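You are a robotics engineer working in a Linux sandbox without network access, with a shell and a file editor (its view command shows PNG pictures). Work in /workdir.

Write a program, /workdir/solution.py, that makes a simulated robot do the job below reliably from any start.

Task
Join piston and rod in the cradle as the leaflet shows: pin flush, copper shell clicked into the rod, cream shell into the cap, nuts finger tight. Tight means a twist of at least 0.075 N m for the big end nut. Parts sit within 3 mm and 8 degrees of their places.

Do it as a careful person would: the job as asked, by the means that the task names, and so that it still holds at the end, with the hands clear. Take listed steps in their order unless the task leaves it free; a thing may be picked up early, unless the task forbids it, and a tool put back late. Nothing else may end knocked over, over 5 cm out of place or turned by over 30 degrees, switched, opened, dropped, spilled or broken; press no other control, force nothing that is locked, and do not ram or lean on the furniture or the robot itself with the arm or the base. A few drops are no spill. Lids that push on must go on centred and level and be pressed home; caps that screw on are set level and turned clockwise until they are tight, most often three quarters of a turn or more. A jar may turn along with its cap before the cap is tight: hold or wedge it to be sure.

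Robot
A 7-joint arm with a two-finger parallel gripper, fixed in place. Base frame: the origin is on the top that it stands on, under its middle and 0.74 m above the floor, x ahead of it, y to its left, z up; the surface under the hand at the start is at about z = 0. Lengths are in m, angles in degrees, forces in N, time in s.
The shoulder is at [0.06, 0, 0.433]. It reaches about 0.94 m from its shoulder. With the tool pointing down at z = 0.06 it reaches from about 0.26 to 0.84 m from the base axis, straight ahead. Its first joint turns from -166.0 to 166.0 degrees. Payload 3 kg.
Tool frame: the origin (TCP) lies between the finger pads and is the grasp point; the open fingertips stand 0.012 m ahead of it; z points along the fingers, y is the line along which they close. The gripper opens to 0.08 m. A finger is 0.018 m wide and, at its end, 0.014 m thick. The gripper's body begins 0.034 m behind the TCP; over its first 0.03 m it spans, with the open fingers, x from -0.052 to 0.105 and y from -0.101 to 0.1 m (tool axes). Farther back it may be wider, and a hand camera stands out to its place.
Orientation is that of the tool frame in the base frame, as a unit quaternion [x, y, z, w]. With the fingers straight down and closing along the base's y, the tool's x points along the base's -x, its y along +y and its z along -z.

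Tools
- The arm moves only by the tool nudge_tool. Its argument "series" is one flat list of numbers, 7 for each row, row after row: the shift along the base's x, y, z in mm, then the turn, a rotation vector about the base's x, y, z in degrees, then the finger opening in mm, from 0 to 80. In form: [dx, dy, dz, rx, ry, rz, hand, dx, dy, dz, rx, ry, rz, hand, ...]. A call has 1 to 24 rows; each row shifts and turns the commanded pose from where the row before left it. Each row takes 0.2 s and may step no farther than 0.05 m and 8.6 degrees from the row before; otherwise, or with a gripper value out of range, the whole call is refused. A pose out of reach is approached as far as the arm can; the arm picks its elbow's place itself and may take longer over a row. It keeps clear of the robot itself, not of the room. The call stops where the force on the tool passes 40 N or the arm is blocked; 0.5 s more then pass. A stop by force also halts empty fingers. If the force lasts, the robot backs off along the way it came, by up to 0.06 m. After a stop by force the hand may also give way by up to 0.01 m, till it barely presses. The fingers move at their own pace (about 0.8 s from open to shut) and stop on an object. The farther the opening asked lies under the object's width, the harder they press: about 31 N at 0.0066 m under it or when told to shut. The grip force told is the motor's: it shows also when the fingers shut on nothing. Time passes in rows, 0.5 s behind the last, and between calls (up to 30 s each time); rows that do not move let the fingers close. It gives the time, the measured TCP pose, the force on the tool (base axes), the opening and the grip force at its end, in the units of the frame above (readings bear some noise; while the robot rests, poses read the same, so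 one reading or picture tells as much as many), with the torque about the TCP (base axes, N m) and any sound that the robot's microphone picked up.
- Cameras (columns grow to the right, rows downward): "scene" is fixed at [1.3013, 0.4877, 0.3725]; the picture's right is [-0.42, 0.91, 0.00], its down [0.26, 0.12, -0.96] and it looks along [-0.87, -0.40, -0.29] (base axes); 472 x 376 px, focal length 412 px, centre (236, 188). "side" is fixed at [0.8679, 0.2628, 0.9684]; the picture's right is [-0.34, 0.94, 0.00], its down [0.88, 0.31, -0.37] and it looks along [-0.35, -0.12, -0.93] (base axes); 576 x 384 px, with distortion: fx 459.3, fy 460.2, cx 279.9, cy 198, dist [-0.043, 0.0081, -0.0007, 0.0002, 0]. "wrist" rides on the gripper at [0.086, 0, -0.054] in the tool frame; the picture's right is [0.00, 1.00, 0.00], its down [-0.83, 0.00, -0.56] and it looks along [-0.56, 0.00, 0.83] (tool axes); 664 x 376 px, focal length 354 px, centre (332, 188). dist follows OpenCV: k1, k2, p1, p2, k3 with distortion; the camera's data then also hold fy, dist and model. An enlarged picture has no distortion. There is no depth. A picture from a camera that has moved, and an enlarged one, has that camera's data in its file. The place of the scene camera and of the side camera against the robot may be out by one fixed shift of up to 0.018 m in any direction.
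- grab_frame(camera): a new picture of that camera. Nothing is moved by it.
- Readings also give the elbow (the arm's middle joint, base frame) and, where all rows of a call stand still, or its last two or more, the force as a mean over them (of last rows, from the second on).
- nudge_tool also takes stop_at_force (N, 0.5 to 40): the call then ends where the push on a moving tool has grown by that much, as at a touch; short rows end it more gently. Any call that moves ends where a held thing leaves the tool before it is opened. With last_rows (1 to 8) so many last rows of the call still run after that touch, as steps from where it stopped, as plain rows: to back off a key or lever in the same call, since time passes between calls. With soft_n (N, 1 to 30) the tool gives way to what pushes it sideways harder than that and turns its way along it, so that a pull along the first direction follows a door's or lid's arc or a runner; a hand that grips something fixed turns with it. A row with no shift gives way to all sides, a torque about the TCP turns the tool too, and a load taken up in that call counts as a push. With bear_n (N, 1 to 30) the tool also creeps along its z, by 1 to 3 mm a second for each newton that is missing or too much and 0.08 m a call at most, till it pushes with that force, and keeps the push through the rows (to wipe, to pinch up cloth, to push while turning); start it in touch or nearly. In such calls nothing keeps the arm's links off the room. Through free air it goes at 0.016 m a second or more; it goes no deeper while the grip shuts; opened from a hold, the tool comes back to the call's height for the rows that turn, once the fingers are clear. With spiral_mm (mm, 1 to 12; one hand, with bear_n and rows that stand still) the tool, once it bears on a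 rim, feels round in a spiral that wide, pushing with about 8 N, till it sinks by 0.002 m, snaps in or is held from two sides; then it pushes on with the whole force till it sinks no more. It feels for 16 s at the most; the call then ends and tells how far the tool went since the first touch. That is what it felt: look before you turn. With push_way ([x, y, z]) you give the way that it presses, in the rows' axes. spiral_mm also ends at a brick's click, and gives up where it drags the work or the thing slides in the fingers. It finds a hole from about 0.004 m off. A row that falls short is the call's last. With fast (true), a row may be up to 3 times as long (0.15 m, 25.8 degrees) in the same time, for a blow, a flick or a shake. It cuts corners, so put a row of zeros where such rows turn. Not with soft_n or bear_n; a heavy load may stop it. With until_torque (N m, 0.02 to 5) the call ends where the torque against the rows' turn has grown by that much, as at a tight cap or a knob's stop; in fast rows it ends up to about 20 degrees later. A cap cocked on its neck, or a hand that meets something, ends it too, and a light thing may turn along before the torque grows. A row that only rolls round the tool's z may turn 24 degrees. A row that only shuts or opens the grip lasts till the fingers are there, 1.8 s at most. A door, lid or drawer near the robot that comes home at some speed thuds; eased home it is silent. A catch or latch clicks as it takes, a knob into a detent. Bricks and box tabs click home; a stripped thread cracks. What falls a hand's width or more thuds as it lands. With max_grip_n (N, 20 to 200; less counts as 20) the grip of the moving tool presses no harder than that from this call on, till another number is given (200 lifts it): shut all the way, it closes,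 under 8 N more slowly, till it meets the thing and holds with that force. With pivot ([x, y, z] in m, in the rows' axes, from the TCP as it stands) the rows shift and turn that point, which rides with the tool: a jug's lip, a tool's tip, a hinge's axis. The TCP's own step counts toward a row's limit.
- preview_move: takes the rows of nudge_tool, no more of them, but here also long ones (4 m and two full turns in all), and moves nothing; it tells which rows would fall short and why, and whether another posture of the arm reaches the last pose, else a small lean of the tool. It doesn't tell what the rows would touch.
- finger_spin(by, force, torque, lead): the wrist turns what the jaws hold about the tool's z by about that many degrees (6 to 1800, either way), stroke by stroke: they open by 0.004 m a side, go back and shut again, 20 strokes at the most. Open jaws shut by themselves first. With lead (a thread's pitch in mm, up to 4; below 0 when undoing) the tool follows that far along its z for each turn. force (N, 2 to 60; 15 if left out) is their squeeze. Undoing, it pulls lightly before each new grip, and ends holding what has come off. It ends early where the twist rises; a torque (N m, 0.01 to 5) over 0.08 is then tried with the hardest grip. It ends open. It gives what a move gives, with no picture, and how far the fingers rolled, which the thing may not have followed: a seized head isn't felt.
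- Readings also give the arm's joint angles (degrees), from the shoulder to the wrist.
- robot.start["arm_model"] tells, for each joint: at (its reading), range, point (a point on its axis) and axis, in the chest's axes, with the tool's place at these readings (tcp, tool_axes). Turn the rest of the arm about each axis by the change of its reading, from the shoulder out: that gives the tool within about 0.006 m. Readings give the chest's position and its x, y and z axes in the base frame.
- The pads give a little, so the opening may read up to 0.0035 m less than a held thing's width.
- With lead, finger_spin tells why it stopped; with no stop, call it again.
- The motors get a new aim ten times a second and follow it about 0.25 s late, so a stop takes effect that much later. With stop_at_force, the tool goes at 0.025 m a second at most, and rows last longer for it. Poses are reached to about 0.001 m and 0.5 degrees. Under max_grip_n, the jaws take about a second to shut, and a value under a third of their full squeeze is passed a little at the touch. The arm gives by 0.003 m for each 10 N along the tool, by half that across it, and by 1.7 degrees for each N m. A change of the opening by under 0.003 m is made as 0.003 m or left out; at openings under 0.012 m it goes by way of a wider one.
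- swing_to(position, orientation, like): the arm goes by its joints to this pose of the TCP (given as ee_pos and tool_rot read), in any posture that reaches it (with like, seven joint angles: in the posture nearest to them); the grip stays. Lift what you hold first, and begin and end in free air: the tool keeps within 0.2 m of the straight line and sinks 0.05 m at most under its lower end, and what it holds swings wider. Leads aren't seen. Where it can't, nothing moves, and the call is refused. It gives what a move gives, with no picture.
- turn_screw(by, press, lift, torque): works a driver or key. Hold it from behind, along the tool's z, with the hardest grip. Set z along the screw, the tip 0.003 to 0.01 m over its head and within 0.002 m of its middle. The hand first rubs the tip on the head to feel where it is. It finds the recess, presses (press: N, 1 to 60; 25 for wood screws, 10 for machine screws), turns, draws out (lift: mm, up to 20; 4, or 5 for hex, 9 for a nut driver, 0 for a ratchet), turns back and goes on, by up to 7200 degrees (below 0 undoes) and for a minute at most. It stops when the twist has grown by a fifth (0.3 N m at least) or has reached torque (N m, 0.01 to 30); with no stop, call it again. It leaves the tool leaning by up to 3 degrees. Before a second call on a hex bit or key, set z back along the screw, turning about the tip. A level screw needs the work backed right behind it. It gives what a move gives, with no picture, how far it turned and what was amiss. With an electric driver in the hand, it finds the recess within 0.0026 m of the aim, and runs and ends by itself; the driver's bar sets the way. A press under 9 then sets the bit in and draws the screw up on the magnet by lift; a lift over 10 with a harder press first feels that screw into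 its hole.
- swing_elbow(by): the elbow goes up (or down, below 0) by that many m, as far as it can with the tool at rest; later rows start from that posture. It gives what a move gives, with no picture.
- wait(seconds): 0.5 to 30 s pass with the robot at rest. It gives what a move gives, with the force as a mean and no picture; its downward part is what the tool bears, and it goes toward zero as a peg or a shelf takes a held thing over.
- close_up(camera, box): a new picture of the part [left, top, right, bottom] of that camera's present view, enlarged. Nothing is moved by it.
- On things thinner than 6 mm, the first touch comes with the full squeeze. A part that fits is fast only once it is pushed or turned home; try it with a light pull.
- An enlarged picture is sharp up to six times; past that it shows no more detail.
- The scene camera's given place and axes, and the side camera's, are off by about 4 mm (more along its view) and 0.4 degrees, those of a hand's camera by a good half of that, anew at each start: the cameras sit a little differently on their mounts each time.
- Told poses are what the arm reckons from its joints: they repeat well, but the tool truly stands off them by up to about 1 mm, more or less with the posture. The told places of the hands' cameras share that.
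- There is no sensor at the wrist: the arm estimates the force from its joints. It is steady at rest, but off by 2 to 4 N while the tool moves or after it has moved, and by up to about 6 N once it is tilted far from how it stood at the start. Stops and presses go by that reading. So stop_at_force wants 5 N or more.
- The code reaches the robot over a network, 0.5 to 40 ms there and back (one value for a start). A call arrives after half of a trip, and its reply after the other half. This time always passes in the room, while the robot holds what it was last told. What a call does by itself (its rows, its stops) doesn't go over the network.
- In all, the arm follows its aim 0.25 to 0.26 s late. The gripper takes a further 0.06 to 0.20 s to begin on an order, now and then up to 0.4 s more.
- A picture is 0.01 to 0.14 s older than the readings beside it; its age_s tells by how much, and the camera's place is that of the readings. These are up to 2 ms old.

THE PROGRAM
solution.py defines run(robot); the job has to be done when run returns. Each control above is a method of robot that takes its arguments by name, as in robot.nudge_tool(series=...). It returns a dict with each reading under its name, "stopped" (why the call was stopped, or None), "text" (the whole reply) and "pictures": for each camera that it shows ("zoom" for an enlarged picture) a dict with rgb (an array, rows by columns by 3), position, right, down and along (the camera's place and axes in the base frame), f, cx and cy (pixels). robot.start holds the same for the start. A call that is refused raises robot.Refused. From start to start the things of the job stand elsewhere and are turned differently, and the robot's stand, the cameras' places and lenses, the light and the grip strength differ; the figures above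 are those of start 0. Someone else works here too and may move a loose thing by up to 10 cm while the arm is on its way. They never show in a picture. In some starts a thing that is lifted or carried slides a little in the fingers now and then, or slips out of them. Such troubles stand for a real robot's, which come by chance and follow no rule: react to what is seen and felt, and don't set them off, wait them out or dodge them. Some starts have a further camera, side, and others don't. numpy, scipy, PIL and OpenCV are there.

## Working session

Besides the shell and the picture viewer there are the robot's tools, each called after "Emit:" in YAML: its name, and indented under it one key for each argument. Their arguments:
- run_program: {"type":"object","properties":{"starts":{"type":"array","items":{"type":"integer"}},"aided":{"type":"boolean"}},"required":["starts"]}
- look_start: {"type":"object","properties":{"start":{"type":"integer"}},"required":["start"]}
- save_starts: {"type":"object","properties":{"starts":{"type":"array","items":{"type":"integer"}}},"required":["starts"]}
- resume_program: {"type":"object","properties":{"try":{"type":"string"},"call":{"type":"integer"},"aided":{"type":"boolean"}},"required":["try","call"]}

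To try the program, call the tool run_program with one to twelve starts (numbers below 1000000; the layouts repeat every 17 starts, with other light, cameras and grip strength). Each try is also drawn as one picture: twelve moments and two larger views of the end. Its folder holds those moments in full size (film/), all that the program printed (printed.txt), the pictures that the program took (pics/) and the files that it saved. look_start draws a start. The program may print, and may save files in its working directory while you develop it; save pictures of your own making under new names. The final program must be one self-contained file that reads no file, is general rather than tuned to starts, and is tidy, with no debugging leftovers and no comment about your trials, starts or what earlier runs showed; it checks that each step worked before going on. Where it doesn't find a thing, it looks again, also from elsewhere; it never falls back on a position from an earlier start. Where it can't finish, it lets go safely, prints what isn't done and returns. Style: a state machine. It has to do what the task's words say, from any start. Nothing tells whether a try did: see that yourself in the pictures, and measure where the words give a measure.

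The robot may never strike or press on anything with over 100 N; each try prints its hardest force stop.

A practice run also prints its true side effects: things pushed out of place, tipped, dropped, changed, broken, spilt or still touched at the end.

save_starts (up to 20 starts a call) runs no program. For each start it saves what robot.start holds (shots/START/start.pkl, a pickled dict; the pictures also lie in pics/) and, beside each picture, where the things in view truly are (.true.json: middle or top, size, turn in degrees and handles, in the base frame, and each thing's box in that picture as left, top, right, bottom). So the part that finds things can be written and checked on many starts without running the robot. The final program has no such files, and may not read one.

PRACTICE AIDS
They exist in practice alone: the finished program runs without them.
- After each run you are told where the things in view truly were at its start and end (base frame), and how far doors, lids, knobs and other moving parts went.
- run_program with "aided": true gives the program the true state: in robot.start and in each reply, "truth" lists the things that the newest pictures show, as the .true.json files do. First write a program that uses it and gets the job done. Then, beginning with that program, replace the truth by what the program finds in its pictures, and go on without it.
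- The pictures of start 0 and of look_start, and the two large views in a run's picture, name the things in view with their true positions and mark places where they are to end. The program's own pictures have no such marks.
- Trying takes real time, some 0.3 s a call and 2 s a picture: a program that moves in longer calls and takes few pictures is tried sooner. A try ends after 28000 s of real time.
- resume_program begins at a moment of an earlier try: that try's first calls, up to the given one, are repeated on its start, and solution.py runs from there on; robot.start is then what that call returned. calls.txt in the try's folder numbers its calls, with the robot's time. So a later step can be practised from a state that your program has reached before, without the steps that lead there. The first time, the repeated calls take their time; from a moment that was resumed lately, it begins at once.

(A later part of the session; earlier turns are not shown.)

```bash
cd /workdir && cat src/e_bench.py src/i_job.py
```

```text
# ------------------------------------------------------------------------------------- bench

@dataclass(eq=False)
class Grasp:
    tool: np.ndarray            # the tool's pose in the part's frame
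    width: float                # mm between the pads
    cost: float
    skew: tuple = (0, 0, 0)     # the turn by which the pads stand off square until they shut

    @property
    def taking(self):
        return self.tool @ turn(*self.skew)

    @property
    def opening(self):
        slant = np.radians(abs(self.skew[2]))
        return min(self.width / np.cos(slant) + 18 * np.tan(slant) + 10, 80)


def fan(centre, width, depths, cost=0.0, angles=range(0, 360, 4)):
    """Grasps that close along the y of a frame in a part, from all round and with the camera on either side.

    The tool stays back from the frame's origin by one of the depths; the first ones are the best.
    """
    return [Grasp(centre @ turn(y=180 + a) @ shift(z=-back) @ turn(z=roll), width, cost + 0.4 * rank)
            for a in angles for rank, back in enumerate(depths) for roll in (0, 180)]


ALONG_BORE = turn(z=90)
UPRIGHT, UPSIDE_DOWN, ON_FACE, ON_FLANK = np.eye(4), turn(y=180), turn(y=90), turn(x=90)
HALF_TURNS = [np.eye(4), turn(z=180)]


@dataclass(eq=False)
class Part:
    name: str
    shape: Shape
    rests: list             # the ways that it can lie, beginning with the one that it is first wanted in
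    twins: list             # turns that leave it looking the same
    grasps: list            # grasps by which it can be fitted
    other_grasps: list      # grasps that only serve to lay it down differently
    pose: np.ndarray = None
    engaged: bool = False   # whether it has been left in its place, to be driven home or checked
    fitted: bool = False

    @property
    def middle(self):
        return apply(self.pose, self.shape.middle)


def shell(name):
    by_faces = [grasp for a in range(-75, 76, 15) for grasp in
                fan(turn(x=a) @ shift(z=-21.5) @ ALONG_BORE, 19.6, [5, 9, 12], 0.5, range(-60, 61, 10))]
    by_wall = [grasp for a in range(-60, 61, 20) for grasp in
               fan(turn(x=a) @ shift(z=-19.45) @ ON_FLANK, 4.1, [4, 8], 4, (70, 90, 110, 250, 270, 290))]
    return Part(name, SHELL, [UPRIGHT, ON_FACE, UPSIDE_DOWN], HALF_TURNS,
                fan(shift(z=-21.5) @ ALONG_BORE, 19.6, [13.2], angles=[0]),
                by_faces + by_wall + fan(shift(z=-2), 43, [0, 4, 7, 12, 16], angles=range(0, 360, 6)))


def nut(name):
    flats = [turn(z=a) for a in range(0, 180, 60)]
    return Part(name, NUT, [UPRIGHT, ON_FLANK], [turn(y=a) @ turn(z=b) for a in (0, 180) for b in range(0, 360, 60)],
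                [grasp for T in flats for grasp in fan(T, 13, [13.5], angles=[0, 180])],
                [grasp for T in flats for grasp in fan(T, 13, [7, 9.5, 12]) + fan(T @ ALONG_BORE, 15, [7, 9.5], 0.5)
                 + fan(T @ ALONG_BORE, 15, [12], 1.3, [*range(-60, 61, 4), *range(120, 241, 4)])]
                + fan(ON_FLANK, NUT_HEIGHT, [7, 9.5, 12], 0.5, range(0, 360, 10)))


class Bench:
    """What is known about the cradle and the parts."""

    def __init__(self):
        self.fixture = Part('cradle', CRADLE, [], [], [], [])
        self.board = None       # the frame of the board and the table: the cradle's, as it was first found
        self.piston = Part('piston', PISTON, [UPRIGHT, ON_FLANK, UPSIDE_DOWN], HALF_TURNS,
                           fan(shift(z=PIN_HEIGHT) @ ALONG_BORE, 54, [3, 6]),
                           [grasp for a in range(-70, 71, 14) for grasp in
                            fan(shift(z=32) @ turn(z=a), min(62, 69 - abs(a) / 6), [0, 5], 0.5 + abs(a) / 25)])
        self.rod = Part('rod', ROD, [ON_FACE, turn(x=103)], HALF_TURNS,
                        fan(shift(z=60), 25.8, [5]) + fan(shift(z=62) @ ALONG_BORE, 13, [5], 2),
                        fan(shift(z=96), 73, [5], 1) + fan(shift(z=40), 22.5, [5], 1.5)
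                        + fan(shift(z=44) @ ALONG_BORE, 13, [5, 9], 2.5))
        self.pin = Part('pin', PIN, [UPRIGHT, ON_FACE], [turn(z=a) @ turn(x=b) for a in (0, 180) for b in (0, -10, 10)],
                        [grasp for x in (-24, 24) for grasp in fan(shift(x=x), 16, [6, 7.5], angles=range(-44, 45, 4))],
                        [grasp for x in (0, -22, 22) for grasp in fan(shift(x=x), 16, [6, 7.5], abs(x) / 22)]
                        + fan(ALONG_BORE, PIN_LENGTH, [7.5, 10, 12], 1))
        self.copper, self.cream = shell('copper shell'), shell('cream shell')
        self.cap = Part('cap', CAP, [UPSIDE_DOWN, ON_FACE, UPRIGHT], HALF_TURNS,
                        fan(shift(z=9.8), 74.8, [5, 7]),
                        fan(shift(z=22) @ ALONG_BORE, 20, [3, 7], 0.5)
                        + [grasp for y in (-29, 29) for closing, width in [(ALONG_BORE, 20), (ON_FLANK, CAP_HEIGHT)]
                           for grasp in fan(shift(y=y, z=9.8) @ closing, width, [4, 8], 1, range(0, 360, 8))])
        self.nuts = [nut('first nut'), nut('second nut')]
        self.parts = [self.piston, self.rod, self.cap, self.pin, self.copper, self.cream, *self.nuts]   # large first

    @property
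    def cradle(self):
        return self.fixture.pose

    def known(self, *without):
        return [part for part in self.parts if part.pose is not None and part not in without]

    def missing(self):
        return [part for part in self.parts if part.pose is None and not part.fitted]

    @contextmanager
    def supposing(self, places):
        """The bench as it would be with some parts in other places."""
        before = {part: part.pose for part in places}
        for part, place in places.items():
            part.pose = place
        try:
            yield
        finally:
            for part, place in before.items():
                part.pose = place

    def move_cradle(self, place):
        motion = place @ inverse(self.cradle)
        for part in [self.fixture, *(part for part in self.known() if part.engaged or part.fitted)]:
            part.pose = motion @ part.pose

    def supports(self):
        return (TABLE + BOARD).at(self.board)

    def things(self, *without):
        """The boxes of all that is known to stand on the table and the board."""
        furniture = STAND + (RAILS + LEAFLET).at(self.board) + (FIXTURE + BOLTS).at(self.cradle)
        return sum((part.shape.boxes.at(part.pose) for part in self.known(*without)), furniture)

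    def obstacles(self, *without):
        """All that the arm has to keep off, with the room that missing parts might take."""
        return self.supports() + self.things(*without) + (CLUTTER if self.missing() else CHOCKS).at(self.board)

    def scenery(self, *without):
        """The shapes that may hide a part from the camera."""
        return [(part.shape, part.pose) for part in [self.fixture, *self.known()] if part not in without]

    def ground(self, points):
        """The height of the table, the board or the cradle's plate under some points."""
        def within(frame, half):
            return (np.abs(apply(inverse(frame), points)[..., :2]) < np.array(half) * MM).all(-1)

        under = [within(self.cradle, (80, 80)), within(self.board @ shift(y=-20), (310, 150))]
        return self.board[2, 3] + np.select(under, [PLATE_TOP, BOARD_TOP]) * MM

    def peril(self, points):
        """How likely a part that fell from some points would be to go over the table's front edge."""
        _, y, z = np.moveaxis(apply(inverse(self.board), points) / MM, -1, 0)
        return np.exp(-np.maximum(y - TABLE_FRONT, 0) / (10 + 0.3 * np.abs(z)))

    def rested(self, shape, T):
        """One or more poses, raised or lowered until the shape touches what is under it."""
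        corners = shape.hull @ np.swapaxes(T[..., :3, :3], -1, -2) + T[..., None, :3, 3]
        T = T.copy()
        T[..., 2, 3] += (self.ground(corners) - corners[..., 2]).max(-1)
        return T

    def lying(self, part, spot, anyhow=False):
        """The poses in which a part may lie at a spot: in one of its rests or, if asked for, tilted as well."""
        ups = None if anyhow else [rest[2, :3] for rest in part.rests]
        return self.rested(part.shape, pose(spot) @ attitudes(part.shape, ups))

    def free_spots(self, part, count=6):
        """Roomy places on the board within easy reach, each with its cost."""
        grid = product(range(-260, 261, 20), range(-130, 71, 20))
        spots = np.array([self.board @ shift(x, y, BOARD_TOP) for x, y in grid])
        things, size = self.things(part), part.shape.radius / MM
        low, high = (Boxes([[-1, 1, -1, 1, z, z + 50]]).gap(spots, things) for z in (1, 100))
        reach = np.hypot(spots[:, 0, 3] - 0.06, spots[:, 1, 3])
        costs = (4 * np.exp((size - low) / 20) + 6 * np.exp(-high / 80) + ((reach - 0.48) / 0.15) ** 2
                 + 2 * np.linalg.norm(spots[:, :3, 3] - part.middle, axis=1) + np.where(low > size + 3, 0, np.inf))
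        chosen = []
        while len(chosen) < count and np.isfinite(costs.min()):
            chosen.append((costs.min(), spots[costs.argmin(), :3, 3]))
            costs[np.linalg.norm(spots[:, :3, 3] - chosen[-1][1], axis=1) < 0.07] = np.inf
        return chosen

    def slides(self, part, count=12):
        """The shifts by which a part can slide out into the open, each with its cost."""
        body, things, slides = part.shape.boxes, self.things(part), []
        around = self.supports() + things
        least = np.minimum(body.gaps(part.pose, around), 1) - 1.5
        for heading, length in product(range(0, 360, 15), (0.02, 0.04, 0.06)):
            way = apply(turn(z=heading), length * EX)
            places, end = [moved(part.pose, share * way) for share in np.linspace(0.1, 1, 10)], part.middle + way
            if (body.gaps(places, around) > least).all():
                low, high = body.gap(places[-1], things)[0], Boxes([[-1, 1, -1, 1, 40, 90]]).gap(pose(end), things)[0]
                cost = 4 * np.exp(-low / 15) + 12 * np.exp(-high / 60) + 40 * self.peril(end)
                slides.append((cost + ((np.hypot(end[0] - 0.06, end[1]) - 0.48) / 0.2) ** 2, way))
        return sorted(slides, key=lambda slide: slide[0])[:count]

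    def settled(self, part):
        """The part's pose without what a picture cannot tell: a round part's roll and a flat one's slight tilt."""
        T, up = part.pose, part.pose[2, :3]
        if part.shape is PIN:
            return T @ turn(x=np.degrees(np.arctan2(-up[1], up[2])))
        if part.shape is SHELL and abs(up[0]) < 0.1:
            rests = [unit(up * [0, 1, 1])]
        else:
            rests = [(rest @ twin)[2, :3] for rest in part.rests for twin in part.twins]
        nearest = min(rests, key=lambda rest: angle(rest, up))
        if angle(nearest, up) > 3:
            return T
        about = pose(part.shape.middle)
        return T @ about @ aligning(nearest, up) @ inverse(about)


# ------------------------------------------------------------------------------ state machine

class Job:
    """The states of the job; each does its work and returns the next one."""
    PATIENCE = 12               # rounds that one step of the leaflet may take

    def __init__(self, robot):
        self.arm, self.bench = Arm(robot), Bench()
        self.sight = Sight(self.arm, self.bench)
        self.hand = Hand(self.arm, self.bench, self.sight)
        bench = self.bench
        self.steps = [SeatPiston(self, bench.piston, [bench.fixture]),
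                      StandRod(self, bench.rod, [bench.piston, bench.fixture]),
                      InsertPin(self, bench.pin, [bench.piston, bench.rod]),
                      ClickShell(self, bench.copper, bench.rod, shift(z=ROD_LENGTH)),
                      ClickShell(self, bench.cream, bench.cap, turn(y=180)),
                      FitCap(self, bench.cap, [bench.rod]),
                      RunNut(self, bench.nuts[0], 1),
                      RunNut(self, bench.nuts[1], -1)]
        self.precautions = [Clear(step, step.part) for step in self.steps[2:]]
        self.task = self.plan = None
        self.oriented = False
        self.rounds = Counter()

    def run(self):
        state = self.orient
        while state:
            try:
                state = state()
            except Lost as loss:
                print(f'Setback: {loss}.')
                loss.part.pose, loss.part.engaged = None, False
                state = self.recover
            except Setback as setback:
                print(f'Setback: {setback}.')
                self.hand.regrets += self.plan.tools if self.plan else []
                state = self.recover

    def undone(self):
        return [step for step in self.steps if not step.part.fitted]

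    def orient(self):
        self.sight.find_cradle()
        self.sight.calibrate()
        self.oriented = True
        return self.choose

    def choose(self):
        self.plan = None
        if not self.undone():
            return self.review
        self.task = step = self.undone()[0]
        if self.bench.missing():
            return self.search
        if step.part is self.bench.rod and self.precautions:
            return self.make_room
        self.rounds[step] += 1
        if self.rounds[step] > self.PATIENCE:
            return self.leave
        if step.part.engaged:
            return self.check
        self.task, self.plan = step.prepare()
        return self.fetch if self.plan else self.drag_out

    def search(self):
        """Find the missing parts; one that shows nowhere on the bench may have dropped into its seat."""
        if self.sight.survey():
            return self.choose
        step, missing = self.task, self.bench.missing()
        print(f'Setback: the {missing[0].name} is nowhere to be seen.')
        self.rounds['vain searches'] += 1
        if self.rounds['vain searches'] > 2:
            return self.leave
        if missing == [step.part] and step.seats():
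            step.part.pose = step.seats()[0]
            return self.check
        return self.search

    def make_room(self):
        precaution = self.precautions[0]
        self.rounds[precaution] += 1
        if self.rounds[precaution] > 3 or not precaution.needed():
            self.precautions.remove(precaution)
            return self.choose
        self.task, self.plan = precaution.prepare()
        return self.fetch if self.plan else self.drag_out

    def drag_out(self):
        self.hand.drag(self.task.part, self.task.step.near_hosts())
        return self.choose

    def fetch(self):
        self.hand.pick(self.task.part, self.plan)
        self.hand.carry(self.plan.path[0], self.plan.place_posture)
        self.hand.aim()
        return self.fit

    def fit(self):
        self.task.fit(self.plan)
        return self.check

    def check(self):
        self.task.check()
        self.task.finish()
        return self.choose

    def review(self):
        """Make sure that the later steps have not undone the first ones."""
        for step in self.steps[:3]:
            try:
                step.check()
            except Setback as setback:
                print(f'In doubt: {setback}.')
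        return self.leave

    def recover(self):
        self.plan = None
        self.rounds['setbacks'] += 1
        if self.rounds['setbacks'] > 3 * self.PATIENCE:
            return self.leave
        if self.hand.part:
            self.hand.put_back()
        self.hand.back_off()
        if not self.oriented:
            return self.orient
        with suppress(Unreachable):
            self.sight.follow_cradle()
        return self.choose

    def leave(self):
        with suppress(Setback):
            if self.hand.part:
                self.hand.put_back()
        with suppress(Setback):
            if self.oriented:
                self.sight.retire()
        undone = ', '.join(step.part.name for step in self.undone())
        print(f'Not fitted: {undone}.' if undone else 'Piston and rod are joined.')


def run(robot):
    Job(robot).run()
```

```bash
cd /workdir && cat src/f_sight.py
```

```text
# ------------------------------------------------------------------------------------- sight

@dataclass
class Fit:
    evidence: float
    agreement: float
    pose: np.ndarray


class Sight:
    """Finds and measures things with the hand camera."""
    SLIDING = spread([3, 3, 0.01], [0.01, 0.01, 2])     # the doubt about a thing that can only slide on the board

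    def __init__(self, arm, bench):
        self.arm, self.bench = arm, bench

    def heading(self, T):
        return np.degrees(np.arctan2(T[1, 0], T[0, 0]))

    def look_down(self, target):
        """Point the camera at a place from so high up that nothing on the table is in the way."""
        bearing = np.degrees(np.arctan2(target[1], target[0]))
        unknown = STAND + Boxes([[-1000, 1000, -1000, 1000, -100, 290]])
        tools = [self.arm.camera_at(target, 520, bearing, dip) for dip in (65, 75, 85)]
        self.arm.travel_to_best(tools, [1, 0, 0], unknown)

    def fit_cradle(self, T):
        """Fit the cradle to an enlarged picture, near a pose or one of its quarter turns."""
        view = self.arm.picture(apply(T, CRADLE.middle), 0.14)
        guesses = [match(CRADLE, [T @ turn(z=quarter + a) for a in range(-8, 9)], view, 25, 1.5)[0]
                   for quarter in range(0, 360, 90)]
        fits = [self.fit(self.bench.fixture, [view], T, spread([5, 5, 3], [0.3, 0.3, 2]), 2, sway=0) for T in guesses]
        return max(fits, key=lambda fit: fit.agreement)

    def find_cradle(self):
        """Look down from high up, bearing by bearing, until the cradle shows."""
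        arm = self.arm
        arm.glide(moved(arm.pose, EZ * max(0.38 - arm.pose[2, 3], 0)), step=40)
        ahead = np.degrees(np.arctan2(arm.pose[1, 3], arm.pose[0, 3]))
        for reach, bearing in product((0.5, 0.68), sorted(range(-80, 121, 40), key=lambda b: abs(b - ahead))):
            with suppress(Unreachable):
                self.look_down(apply(turn(z=bearing), reach * EX))
                view = arm.picture()
                guesses = [[pose(spot) @ turn(z=a) for a in range(0, 360, 4)] for spot in green_spots(view)]
                rough = [self.fit_cradle(match(CRADLE, turns, view, 70, 3)[0]) for turns in guesses]
                for T in (fit.pose for fit in rough if fit.agreement > 0.5):
                    self.look_down(T[:3, 3])
                    seen = self.fit_cradle(T)
                    if seen.agreement > 0.75:
                        place = pose(seen.pose[:3, 3] * [1, 1, 0]) @ turn(z=self.heading(seen.pose))
                        self.bench.fixture.pose = self.bench.board = place
                        return
        raise Setback('the cradle is nowhere to be seen')

    def calibrate(self):
        """Measure the cradle from several sides, and with it how the camera sits on the hand."""
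        arm, bench = self.arm, self.bench
        target, views = apply(bench.cradle, [0, 0.01, 0.05]), []
        ways = list(product((230, 280), range(0, 360, 20), (45, 60, 75)))
        for k in range(4):
            tools = [arm.camera_at(target, *way) for way in ways]
            costs = [way[0] / 100 + sum(4 * np.exp(-apart(T, view.tool)[1] / 40) for view in views)
                     for way, T in zip(ways, tools)]
            arm.travel_to_best(tools, costs, bench.obstacles())
            views.append(arm.picture(target, 0.11))
        arm.set_grip(30)
        tips = arm.picture(apply(arm.pose, [0.005, 0, 0.003]), 0.02), fingertips(arm.opening)
        arm.set_grip(80)
        arm.correction, bench.fixture.pose = calibrate(bench.cradle, views, *tips)
        if agreement(CRADLE, bench.cradle, views) < 0.65 or agreement(tips[1], np.eye(4), tips[:1]) < 0.35:
            arm.correction = np.eye(4)
            raise Setback('the pictures of the cradle do not agree')
        bench.board = bench.cradle

    def stand_back(self, x, y, heading, dip):
        """Take the camera high over a place given in the board's frame."""
        arm, bench = self.arm, self.bench
        ways = list(product((290, 330, 380), (0, 180, 30, -30, 150, 210, 90, 270), range(dip, dip - 31, -10)))
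        target, ahead = apply(bench.board, [x * MM, y * MM, 0]), self.heading(bench.board) + heading
        tools = [arm.camera_at(target, far, ahead + a, down) for far, a, down in ways]
        costs = [far / 30 + 4 * abs(np.sin(np.radians(a))) + (dip - down) / 8 for far, a, down in ways]
        arm.travel_to_best(tools, costs, bench.obstacles())

    def retire(self):
        """Take the hand well clear of the work."""
        ways = np.array(list(product((480, 400, 320), range(0, 360, 30), (60, 75))))
        tools = [self.arm.camera_at(self.bench.fixture.middle, *way) for way in ways]
        self.arm.travel_to_best(tools, -ways[:, 0] / 25, self.bench.obstacles())

    def unexplained(self, view):
        """Which edges of a picture lie where parts can be, and belong to nothing that is known."""
        bench, pixels = self.bench, np.argwhere(view.edges)[:, ::-1]
        points = view.on_plane(pixels, bench.ground(view.on_plane(pixels, 0.01))[:, None] + 4 * MM)
        lines = LABEL.at(bench.cradle) + BOARD_EDGES.at(bench.board)
        known = (bench.things() + lines + view.hand.grown(2).at(view.pose)).grown(3)
        x, y, _ = apply(inverse(bench.board), points).T / MM
        return (abs(x) < 590) & (-232 < y) & (y < 160) & ~known.block(view.eye, points)

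    def candidates(self, part, view, guesses, radius, count):
        """The likeliest unlike poses of a part, within radius mm of the guesses."""
        shape, others, unlike = part.shape, self.bench.scenery(part), []
        for T in match(shape, guesses, view, radius, max(1, shape.radius / MM / 20))[:200]:
            if len(unlike) < count and all(apart(T @ twin, other)[1] > 20 for other in unlike for twin in part.twins):
                unlike.append(T)
        poses = [match(shape, T @ wobbles(shape), view, 4, 0.8)[0] for T in unlike]
        poses = [refine(shape, T, [view], spread(4, 6), (1.5, 1, 0.7, 0.4), others, sway=0) for T in poses]
        return sorted(poses, key=lambda T: -evidence(shape, T, [view], others))

    def look(self, middle, radius, ways, costs, earlier=()):
        """A picture of a sphere from one of the ways (distance, heading, dip), unlike the earlier views."""
        tools = [self.arm.camera_at(middle, *way) for way in ways]
        eyes = (tools @ self.arm.mount)[:, :3, 3]
        for view in earlier:
            costs = costs + 6 * np.exp(-(angle(eyes - middle, view.eye - middle) / 40) ** 2)
        self.arm.travel_to_best(tools, costs, self.bench.obstacles())
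        return self.arm.picture(middle, radius)

    def look_at(self, part, earlier=()):
        """A picture of a loose part from where least hides it."""
        near = max(135, 2.3 * part.shape.radius / MM + 30)
        ways = list(product((near, near + 50, near + 120, near + 180), range(0, 360, 20), (40, 56, 72)))
        things = self.bench.supports() + self.bench.things(part)
        points = apply(part.pose, part.shape.corners[::7]) + EZ * 2 * MM
        eyes = [(self.arm.camera_at(part.middle, *way) @ self.arm.mount)[:3, 3] for way in ways]
        costs = np.array([8 * things.block(eye, points).mean() + way[0] / 60 + abs(way[2] - 52) / 50
                          for way, eye in zip(ways, eyes)])
        return self.look(part.middle, part.shape.radius * 1.1 + 0.012, ways, costs, earlier)

    def fit(self, part, views, guess, doubt, reach=1.5, hosts=(), **options):
        """Refine a guess at a part's pose, with its hosts as anchors; returns the evidence, agreement and pose."""
        others, anchors = self.bench.scenery(part, *hosts), [(host.shape, host.pose) for host in hosts]
        reaches = [r for r in (2, 1.5, 1, 0.7, 0.4, 0.25) if r <= reach]
        T = refine(part.shape, guess, views, doubt, reaches, others, anchors, **options)
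        scene = part.shape, T, views, others + anchors
        return Fit(evidence(*scene), agreement(*scene), T)

    def track(self, part, views, strays, radius, doubt, reach=1.5, **options):
        """Fit a part where it should be or, if the pictures clearly say so, in one of the stray poses."""
        fits = [self.fit(part, views, match(part.shape, strays, view, radius, 0.5, level=False)[0], doubt, 1, **options)
                for view in views]
        stray = max(fits, key=lambda fit: fit.evidence)
        expected = self.fit(part, views, part.pose, doubt, reach, **options)
        return stray if stray.evidence > expected.evidence + 0.15 * abs(expected.evidence) + 5 else expected

    def measure(self, part):
        """Measure a loose part from two sides; returns the views."""
        shape, others, fits = part.shape, self.bench.scenery(part), []
        views = [self.look_at(part)]
        guesses = np.concatenate([part.pose @ wobbles(shape), self.bench.lying(part, part.middle, anyhow=True)])
        for T in self.candidates(part, views[0], guesses, 15, 4):
            if agreement(shape, T, [views[0]], others) > 0.5 or evidence(shape, T, [views[0]], others) > 60:
                if len(views) == 1:
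                    part.pose = T
                    views.append(self.look_at(part, views))
                ray = unit(apply(T, shape.middle) - views[0].eye) * MM
                depths = [moved(T, ray * k) for k in np.arange(-20, 20, 0.5)]
                for guess in match(shape, depths, views[1], 1, 0.45)[:3:2]:
                    fits.append(self.fit(part, views, guess, spread(2, 4), 1))
        best = max(fits, key=lambda fit: fit.evidence, default=Fit(0, 0, part.pose))
        for _ in range(2 if fits else 0):           # one view leaves the tilt in doubt
            part.pose = best.pose
            best = self.track(part, views, best.pose @ wobbles(shape), 4, spread(2, 4), 1)
        part.pose = best.pose
        if best.agreement < 0.55 or best.evidence < 120 or part.middle[2] < self.bench.ground(part.middle) + 3 * MM:
            raise Lost(part, 'is not where it seemed to be')
        if shape is SHELL and (max(redness(view, part.pose) for view in views) > 0.5) != (part is self.bench.copper):
            raise Lost(part, 'was taken for the other shell')
        part.pose = self.bench.settled(part)
        return views

    def examine(self, part, ways, doubt, strays, hosts):
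        """Fit a part in the cradle to two pictures, taken from some of the distances, headings and dips."""
        ways, views = np.array(list(product(*ways))) + [0, self.heading(self.bench.cradle), 0], []
        for _ in range(2):
            views.append(self.look(part.middle, part.shape.radius + 0.012, ways, ways[:, 0] / 60, views))
        return self.track(part, views, part.pose @ np.array(strays), 2.5 * doubt[:3].min() / MM + 1, doubt, hosts=hosts)

    def trace_cradle(self, view):
        """Fit the cradle where it was or, if the picture clearly says so, where it may have been slid."""
        old = guess = self.bench.cradle
        for turns, radius, slack in (range(-40, 41, 4), 110, 4), (range(-8, 9), 25, 2), (range(-3, 4), 8, 1):
            guess = match(CRADLE, [guess @ turn(z=a) for a in turns], view, radius, slack)[0]
        fits = [self.fit(self.bench.fixture, [view], T, self.SLIDING, 2, sway=0) for T in (old, guess)]
        return max(fits, key=lambda fit: fit.evidence)

    def follow_cradle(self):
        """Look whether the cradle has been moved; what sits in it has then moved along."""
        bench, views = self.bench, []
        ways = np.array(list(product((330, 400), range(0, 360, 20), (60, 75))))
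        for _ in range(3):
            views.append(self.look(bench.fixture.middle, 0.19, ways, ways[:, 0] / 60, views))
            seen = self.trace_cradle(views[-1])
            if seen.agreement > 0.6:
                if max(apart(bench.cradle, seen.pose)) > 2.5:
                    bench.move_cradle(seen.pose)
                    closer = [(230, 280), range(0, 360, 20), (45, 60)]
                    bench.move_cradle(self.examine(bench.fixture, closer, self.SLIDING, [np.eye(4)], ()).pose)
                return
        raise Setback('the cradle is no longer to be seen')

    def sightings(self, part, views):
        """Where a part may lie, going by some overviews: the likeliest places first, and tilted poses last."""
        shape, tried = part.shape, []
        spots = [(busy, view, view.on_plane(pixel, 0.025)) for view in views
                 for pixel, busy in zip(*busy_spots(view, self.unexplained(view), shape.radius, 4))]
        spots.sort(key=lambda spot: -spot[0])
        for anyhow, count in ((False, 12), (True, 6)):
            found = [(self.candidates(part, view, self.bench.lying(part, spot, anyhow),
                                      max(0.7 * shape.radius / MM, 14), 1 + 2 * anyhow)[0], [view])
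                     for busy, view, spot in spots[:count] if busy > 0.2 * spots[0][0]]
            for T, where in sorted(found, key=lambda pair: -evidence(shape, *pair)):
                middle = apply(T, shape.middle)
                if agreement(shape, T, where) > 0.58 and all(np.linalg.norm(middle - p) > 0.015 for p in tried):
                    tried.append(middle)
                    yield T

    def search(self, part, views):
        """Look closely wherever some overviews seem to show a part; returns whether it was there."""
        for part.pose in self.sightings(part, views):
            try:
                self.measure(part)
                return True
            except Setback:
                part.pose = None
        return False

    def survey(self):
        """Look the bench over, from ever other places; returns whether all missing parts were found."""
        bench = self.bench
        for first, y, heading, dip in [(-260, -40, 0, 90), (-200, -20, 0, 90), (-320, 20, 90, 65), (-260, -90, 30, 70)]:
            views = []
            for x in range(first, 431, 125):
                with suppress(Unreachable):
                    self.stand_back(x, y, heading, dip)
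                    views.append(self.arm.mosaic())
            if all(self.search(part, views) for part in bench.missing()):
                return True
        return False
```

```bash
cd /workdir && cat src/g_hand.py
```

```text
# ---------------------------------------------------------------------------------- handling

@dataclass
class Plan:
    cost: float
    grasp: Grasp
    pick_posture: np.ndarray
    path: list                  # poses of the part, from free air to where it is let go
    place_posture: np.ndarray
    tools: list                 # the tool's poses where it takes the part and where it lets go
    outcome: np.ndarray = None  # where a part that is only laid down will come to rest


def cheapest(picks):
    return min((cost for cost, _ in picks.values()), default=np.inf)


class Hand:
    """Picks parts up, carries them and lets them go."""
    STANDOFF = shift(z=-42)
    MAKESHIFTS = ([(10, 0, 0, 0)], [(0, 0, 16, 0), (0, 0, 0, 5)], [(0, 0, 32, 0)],
                  [(0, 0, a, 5) for a in (16, -16, 32, -32)])       # the pads' skew, and their shift aside in mm

    def __init__(self, arm, bench, sight):
        self.arm, self.bench, self.sight = arm, bench, sight
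        self.part = None
        self.plan = None
        self.hold = None        # the held part's pose in the tool's frame
        self.origin = None      # where the held part was taken from
        self.regrets = []       # poses of the tool in plans that failed

    def room(self, tools, opening, touched, without=()):
        """The room (mm) that the hand has at each pose; the fingers may meet the touched parts."""
        bench, tools = self.bench, np.reshape(tools, (-1, 4, 4))
        room = (HAND + WRIST).gap(tools, bench.obstacles(*without)) - 2
        free = room > 0
        tips, things = fingers(opening), bench.things(*touched, *without) + CHOCKS.at(bench.board)
        grazing = np.interp(tips.gap(tools[free], bench.supports()), [-1, -0.1, 0], [0, 3, 30])
        room[free] = np.min([room[free], 2 * tips.gap(tools[free], things) - 2, grazing], 0)
        return room

    def costs(self, paths, openings, touched, without=()):
        """What it costs to take the tool along each path, and the posture at each path's beginning."""
        if not len(paths):
            return np.zeros(0), np.zeros((0, 7))
        paths, openings = np.array(paths), np.array(openings)
        room, costs, postures = np.full(len(paths), 30.0), np.full(len(paths), np.inf), np.zeros((len(paths), 7))
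        for stage, opening in product(range(paths.shape[1])[::-1], set(openings)):
            live = (room > 0) & (openings == opening)
            room[live] = np.minimum(room[live], self.room(paths[live, stage], opening, touched, without))
        live = room > 0
        if live.any():
            arm, obstacles = self.arm.kinematics, self.bench.obstacles(*without)
            q, strain = arm.postures(paths[live, -1], obstacles)
            for stage in range(paths.shape[1] - 1)[::-1]:
                q, reached = arm.solve(paths[live, stage], q, ease=0.02)
                strain = np.where(reached, np.maximum(strain, arm.strain(q)), np.inf)
            costs[live], postures[live] = strain + 3 * np.exp(-room[live] / 4), q
        for T in self.regrets:
            unlike = (paths[:, -1, :3] - T[:3]) / [0.4, 0.4, 0.4, 0.02]
            costs += 3 * np.exp(-(unlike ** 2).sum((1, 2)))
        return costs, postures

    def picks(self, part, grasps, hosts=()):
        """The grasps by which a part can be taken from where it lies, each with its cost and posture."""
        stages = np.array([self.STANDOFF, shift(z=-20), shift()])
        paths = [part.pose @ grasp.taking @ stages for grasp in grasps]
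        costs, postures = self.costs(paths, [grasp.opening for grasp in grasps], [part, *hosts])
        return {grasp: (cost + grasp.cost, q) for grasp, cost, q in zip(grasps, costs, postures) if np.isfinite(cost)}

    def any_picks(self, part, hosts=()):
        """All picks of a part; where it is hard to get at, those with the pads askew or to one side as well."""
        grasps = part.grasps + part.other_grasps
        picks = self.picks(part, grasps, hosts)
        for more, makeshifts in enumerate(self.MAKESHIFTS, 1):
            if cheapest(picks) > 2.5 + more:
                odd = [Grasp(grasp.tool @ shift(x=side * aside), grasp.width, grasp.cost + more, side * np.array(skew))
                       for grasp, (*skew, aside), side in product(grasps, makeshifts, (1, -1)) if grasp.width < 65]
                picks.update(self.picks(part, odd, hosts))
        return picks

    def plans(self, part, picks, options, hosts=(), batch=150):
        """Those of the options (grasp, path of the part, cost) that the arm can carry out, the cheap ones first."""
        options = sorted(((cost + picks[grasp][0], grasp, path) for grasp, path, cost in options if grasp in picks),
                         key=lambda option: option[0])
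        for first in range(0, len(options), batch):
            some = options[first:first + batch]
            tools = np.array([np.array(path) @ grasp.tool for _, grasp, path in some])
            tools = np.insert(tools, -1, tools[:, -1] @ self.STANDOFF, 1)       # the hand also has to get away
            costs, postures = self.costs(tools, [grasp.opening for _, grasp, _ in some], hosts, [part])
            plans = [Plan(cost + more + 0.05 * np.abs(picks[grasp][1] - q).sum(), grasp, picks[grasp][1], path, q,
                          [part.pose @ grasp.taking, path[-1] @ grasp.tool])
                     for (cost, grasp, path), more, q in zip(some, costs, postures) if np.isfinite(more)]
            yield from sorted(plans, key=lambda plan: plan.cost)

    def pick(self, part, plan):
        """Take a part by the plan's grasp, after a last look that it is still there, and lift it."""
        arm, grasp = self.arm, plan.grasp
        arm.travel(part.pose @ grasp.taking @ self.STANDOFF, plan.pick_posture, self.bench.obstacles())
        arm.set_grip(grasp.opening)
        view = arm.picture(part.middle, part.shape.radius + 0.01)
        seen = self.sight.track(part, [view], [part.pose], 3, spread(0.7, 0.7), reach=1, sway=0)
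        if seen.agreement < 0.45:
            raise Lost(part, 'has been moved')
        self.origin = moved(part.pose, apply(seen.pose, part.shape.middle) - part.middle + arm.drift(view))
        tool = self.origin @ grasp.taking
        arm.glide(tool @ shift(z=-28))
        if not arm.go(tool, step=2.5, stop_at_force=7) and apart(arm.pose, tool)[0] > 3.5:
            arm.glide(tool @ self.STANDOFF)
            raise Setback(f'the fingers met something on their way to the {part.name}')
        arm.set_grip(0)
        if not -5 < arm.opening - grasp.width < 2.5:
            arm.set_grip(grasp.opening)
            self.withdraw()
            raise Setback(f'the fingers did not get the {part.name}')
        self.part, self.plan, self.hold = part, plan, inverse(arm.pose) @ tool @ inverse(grasp.tool)
        self.hold[1, 3] = inverse(grasp.tool)[1, 3]
        self.feel()
        self.lift()

    def lift(self):
        """Raise the held part straight up until it is free, and then draw it a little back as well."""
        part, away = self.part, (18 * EZ - 12 * self.arm.pose[:3, 2]) * MM
        ways = [[moved(part.pose, rise * MM * EZ + share * away) for share in (0, 0.5, 1)] for rise in (12, 24, 36, 48)]
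        gaps = [part.shape.boxes.gap(way, self.bench.things(part)).min() for way in ways]
        self.move(*ways[np.argmax(np.greater(gaps, 2))][::2])

    def feel(self):
        """Make sure that the fingers still hold the part, and keep track of where it is."""
        part = self.part
        if self.arm.opening < self.plan.grasp.width - 5:
            self.part = None
            raise Lost(part, 'has slipped out of the fingers')
        part.pose = self.arm.pose @ self.hold

    def move(self, *path, **options):
        """Take the held part straight through free air."""
        try:
            self.arm.glide(*[T @ inverse(self.hold) for T in path], **options)
        finally:
            self.feel()

    def push(self, *path, force=6):
        """Take the held part along a path on which it may meet something; returns the mm left to its end."""
        self.arm.go(*[T @ inverse(self.hold) for T in path], step=2.5, stop_at_force=force)
        self.feel()
        return apart(self.part.pose, path[-1])[0]

    def carry(self, place, posture):
        """Take the held part to a place in free air."""
        bench, load = self.bench, self.part.shape.boxes.at(self.hold)
        try:
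            self.arm.travel(place @ inverse(self.hold), posture, bench.obstacles(self.part), load, bench.peril)
        finally:
            self.feel()

    def aim(self, hosts=(), ahead=0.0):
        """Measure how the part sits in the fingers, in one picture with the things that it is to meet."""
        arm, part = self.arm, self.part
        self.feel()
        view = arm.picture(part.middle, part.shape.radius + 0.008 + ahead)
        grip, ray = inverse(self.hold), unit(part.middle - view.eye) * MM
        strays = [moved(arm.pose @ turn(y=a) @ self.hold, ray * k) for a in range(-21, 22, 3) for k in range(-6, 7, 3)]
        doubt = spread([1.5, 0.4, 1.5], [0.5, 3, 0.5])
        seen = self.sight.track(part, [view], strays, 10, doubt, hosts=hosts, about=grip)
        if seen.agreement < 0.4:
            raise Setback(f'the {part.name} has shifted in the fingers')
        self.hold = inverse(arm.pose) @ seen.pose
        self.feel()

    def cramped(self, place, hosts=()):
        """Whether the hand would hit something with the held part in a place."""
        return self.room(place @ inverse(self.hold), self.plan.grasp.opening, hosts, [self.part])[0] <= -3

    def landing(self, place, tool):
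        """A place for the held part or, if it sits too crooked for that, where it comes with the tool as planned."""
        if not self.cramped(place):
            return place
        return max(tool @ self.hold, self.bench.rested(self.part.shape, tool @ self.hold), key=lambda T: T[2, 3])

    def set_down(self, place):
        """Lower the held part onto the bench and let it go."""
        self.push(moved(place, -EZ * 0.3 * MM), force=5)
        self.release(10)
        self.withdraw()

    def put_back(self):
        """Lay the held part down where it came from or, if there is no way there, right under the hand."""
        place = self.landing(self.origin, self.plan.tools[0])
        try:
            self.carry(moved(place, EZ * 0.03), self.plan.pick_posture)
        except Unreachable:
            place = self.bench.rested(self.part.shape, self.part.pose)
        self.set_down(place)

    def back_off(self):
        """Draw the empty hand back and up from among the things, feeling its way."""
        arm, back = self.arm, self.arm.pose @ shift(z=-25)
        if arm.pose[2, 3] < 0.3:
            arm.set_grip(arm.opening + 6)
            arm.go(back, step=5, stop_at_force=8)
            arm.go(moved(arm.aim, EZ * 0.06), step=5, stop_at_force=8)

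    def release(self, gap):
        self.arm.set_grip(self.plan.grasp.width + gap)
        self.part = None

    def withdraw(self, distance=40):
        self.arm.glide(self.arm.aim @ shift(z=-distance))

    def reach(self, paths, costs, opening, touched):
        """Bring the empty fingers to the beginning of the cheapest of some paths of the tool; returns that path."""
        more, postures = self.costs(paths, [opening] * len(paths), touched)
        best = np.argmin(more + costs + 0.1 * np.abs(postures - self.arm.q).sum(1))
        if not np.isfinite(more[best]):
            raise Setback(f'the fingers cannot get at the {touched[0].name}')
        self.arm.travel(paths[best][0], postures[best], self.bench.obstacles())
        self.arm.set_grip(opening)
        return paths[best]

    def touches(self, part, hosts, count=25):
        """The best ways (cost, pose on the way, pose at the touch) to set the shut fingertips on top of a part."""
        corners, tips, paths = apply(part.pose, part.shape.corners), fingertips(0).corners * [1, 0, 1], []
        tops = corners[corners[:, 2] > corners[:, 2].max() - 1.5 * MM]
        for top, heading, tilt in product(tops[::len(tops) // 4 + 1], range(0, 360, 20), (-35, -20, 0, 20, 35, 50, 62)):
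            tool = turn(z=heading) @ turn(y=180 + tilt)
            inward = 3 * MM * unit((part.middle - top) * [1, 1, 0] + 1e-9)
            touch = pose(top + inward) @ tool @ pose(-tips[apply(tool, tips)[:, 2].argmin()])
            paths.append([moved(touch @ shift(z=-25), 6 * MM * EZ), touch])
        costs = self.costs(paths, [0] * len(paths), [part, *hosts])[0] + [2 + 2 * touch[2, 2] for _, touch in paths]
        return [(costs[k], *paths[k]) for k in np.argsort(costs)[:count] if np.isfinite(costs[k])]

    def drag(self, part, hosts):
        """Slide a part that no grasp can take out into the open, with the shut fingertips on top of it."""
        arm, options = self.arm, list(product(self.touches(part, hosts), self.bench.slides(part)))
        if not options:
            raise Setback(f'the {part.name} cannot be got at')
        paths = [[start, touch, moved(touch, way)] for (_, start, touch), (_, way) in options]
        start, touch, end = self.reach(paths, [a[0] + b[0] for a, b in options], 0, [part, *hosts])
        arm.glide(moved(touch, 6 * MM * EZ))
        arm.go(moved(touch, -3 * MM * EZ), step=1.5, stop_at_force=5)
        pressing = moved(arm.pose, -1.2 * MM * EZ)
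        arm.go(pressing, moved(pressing, (end - touch)[:3, 3]), step=4, stop_at_force=20)
        part.pose = moved(part.pose, (arm.pose - pressing)[:3, 3] * [1, 1, 0])
        arm.glide(moved(arm.pose, (start - touch)[:3, 3]))
        arm.set_grip(60)
```

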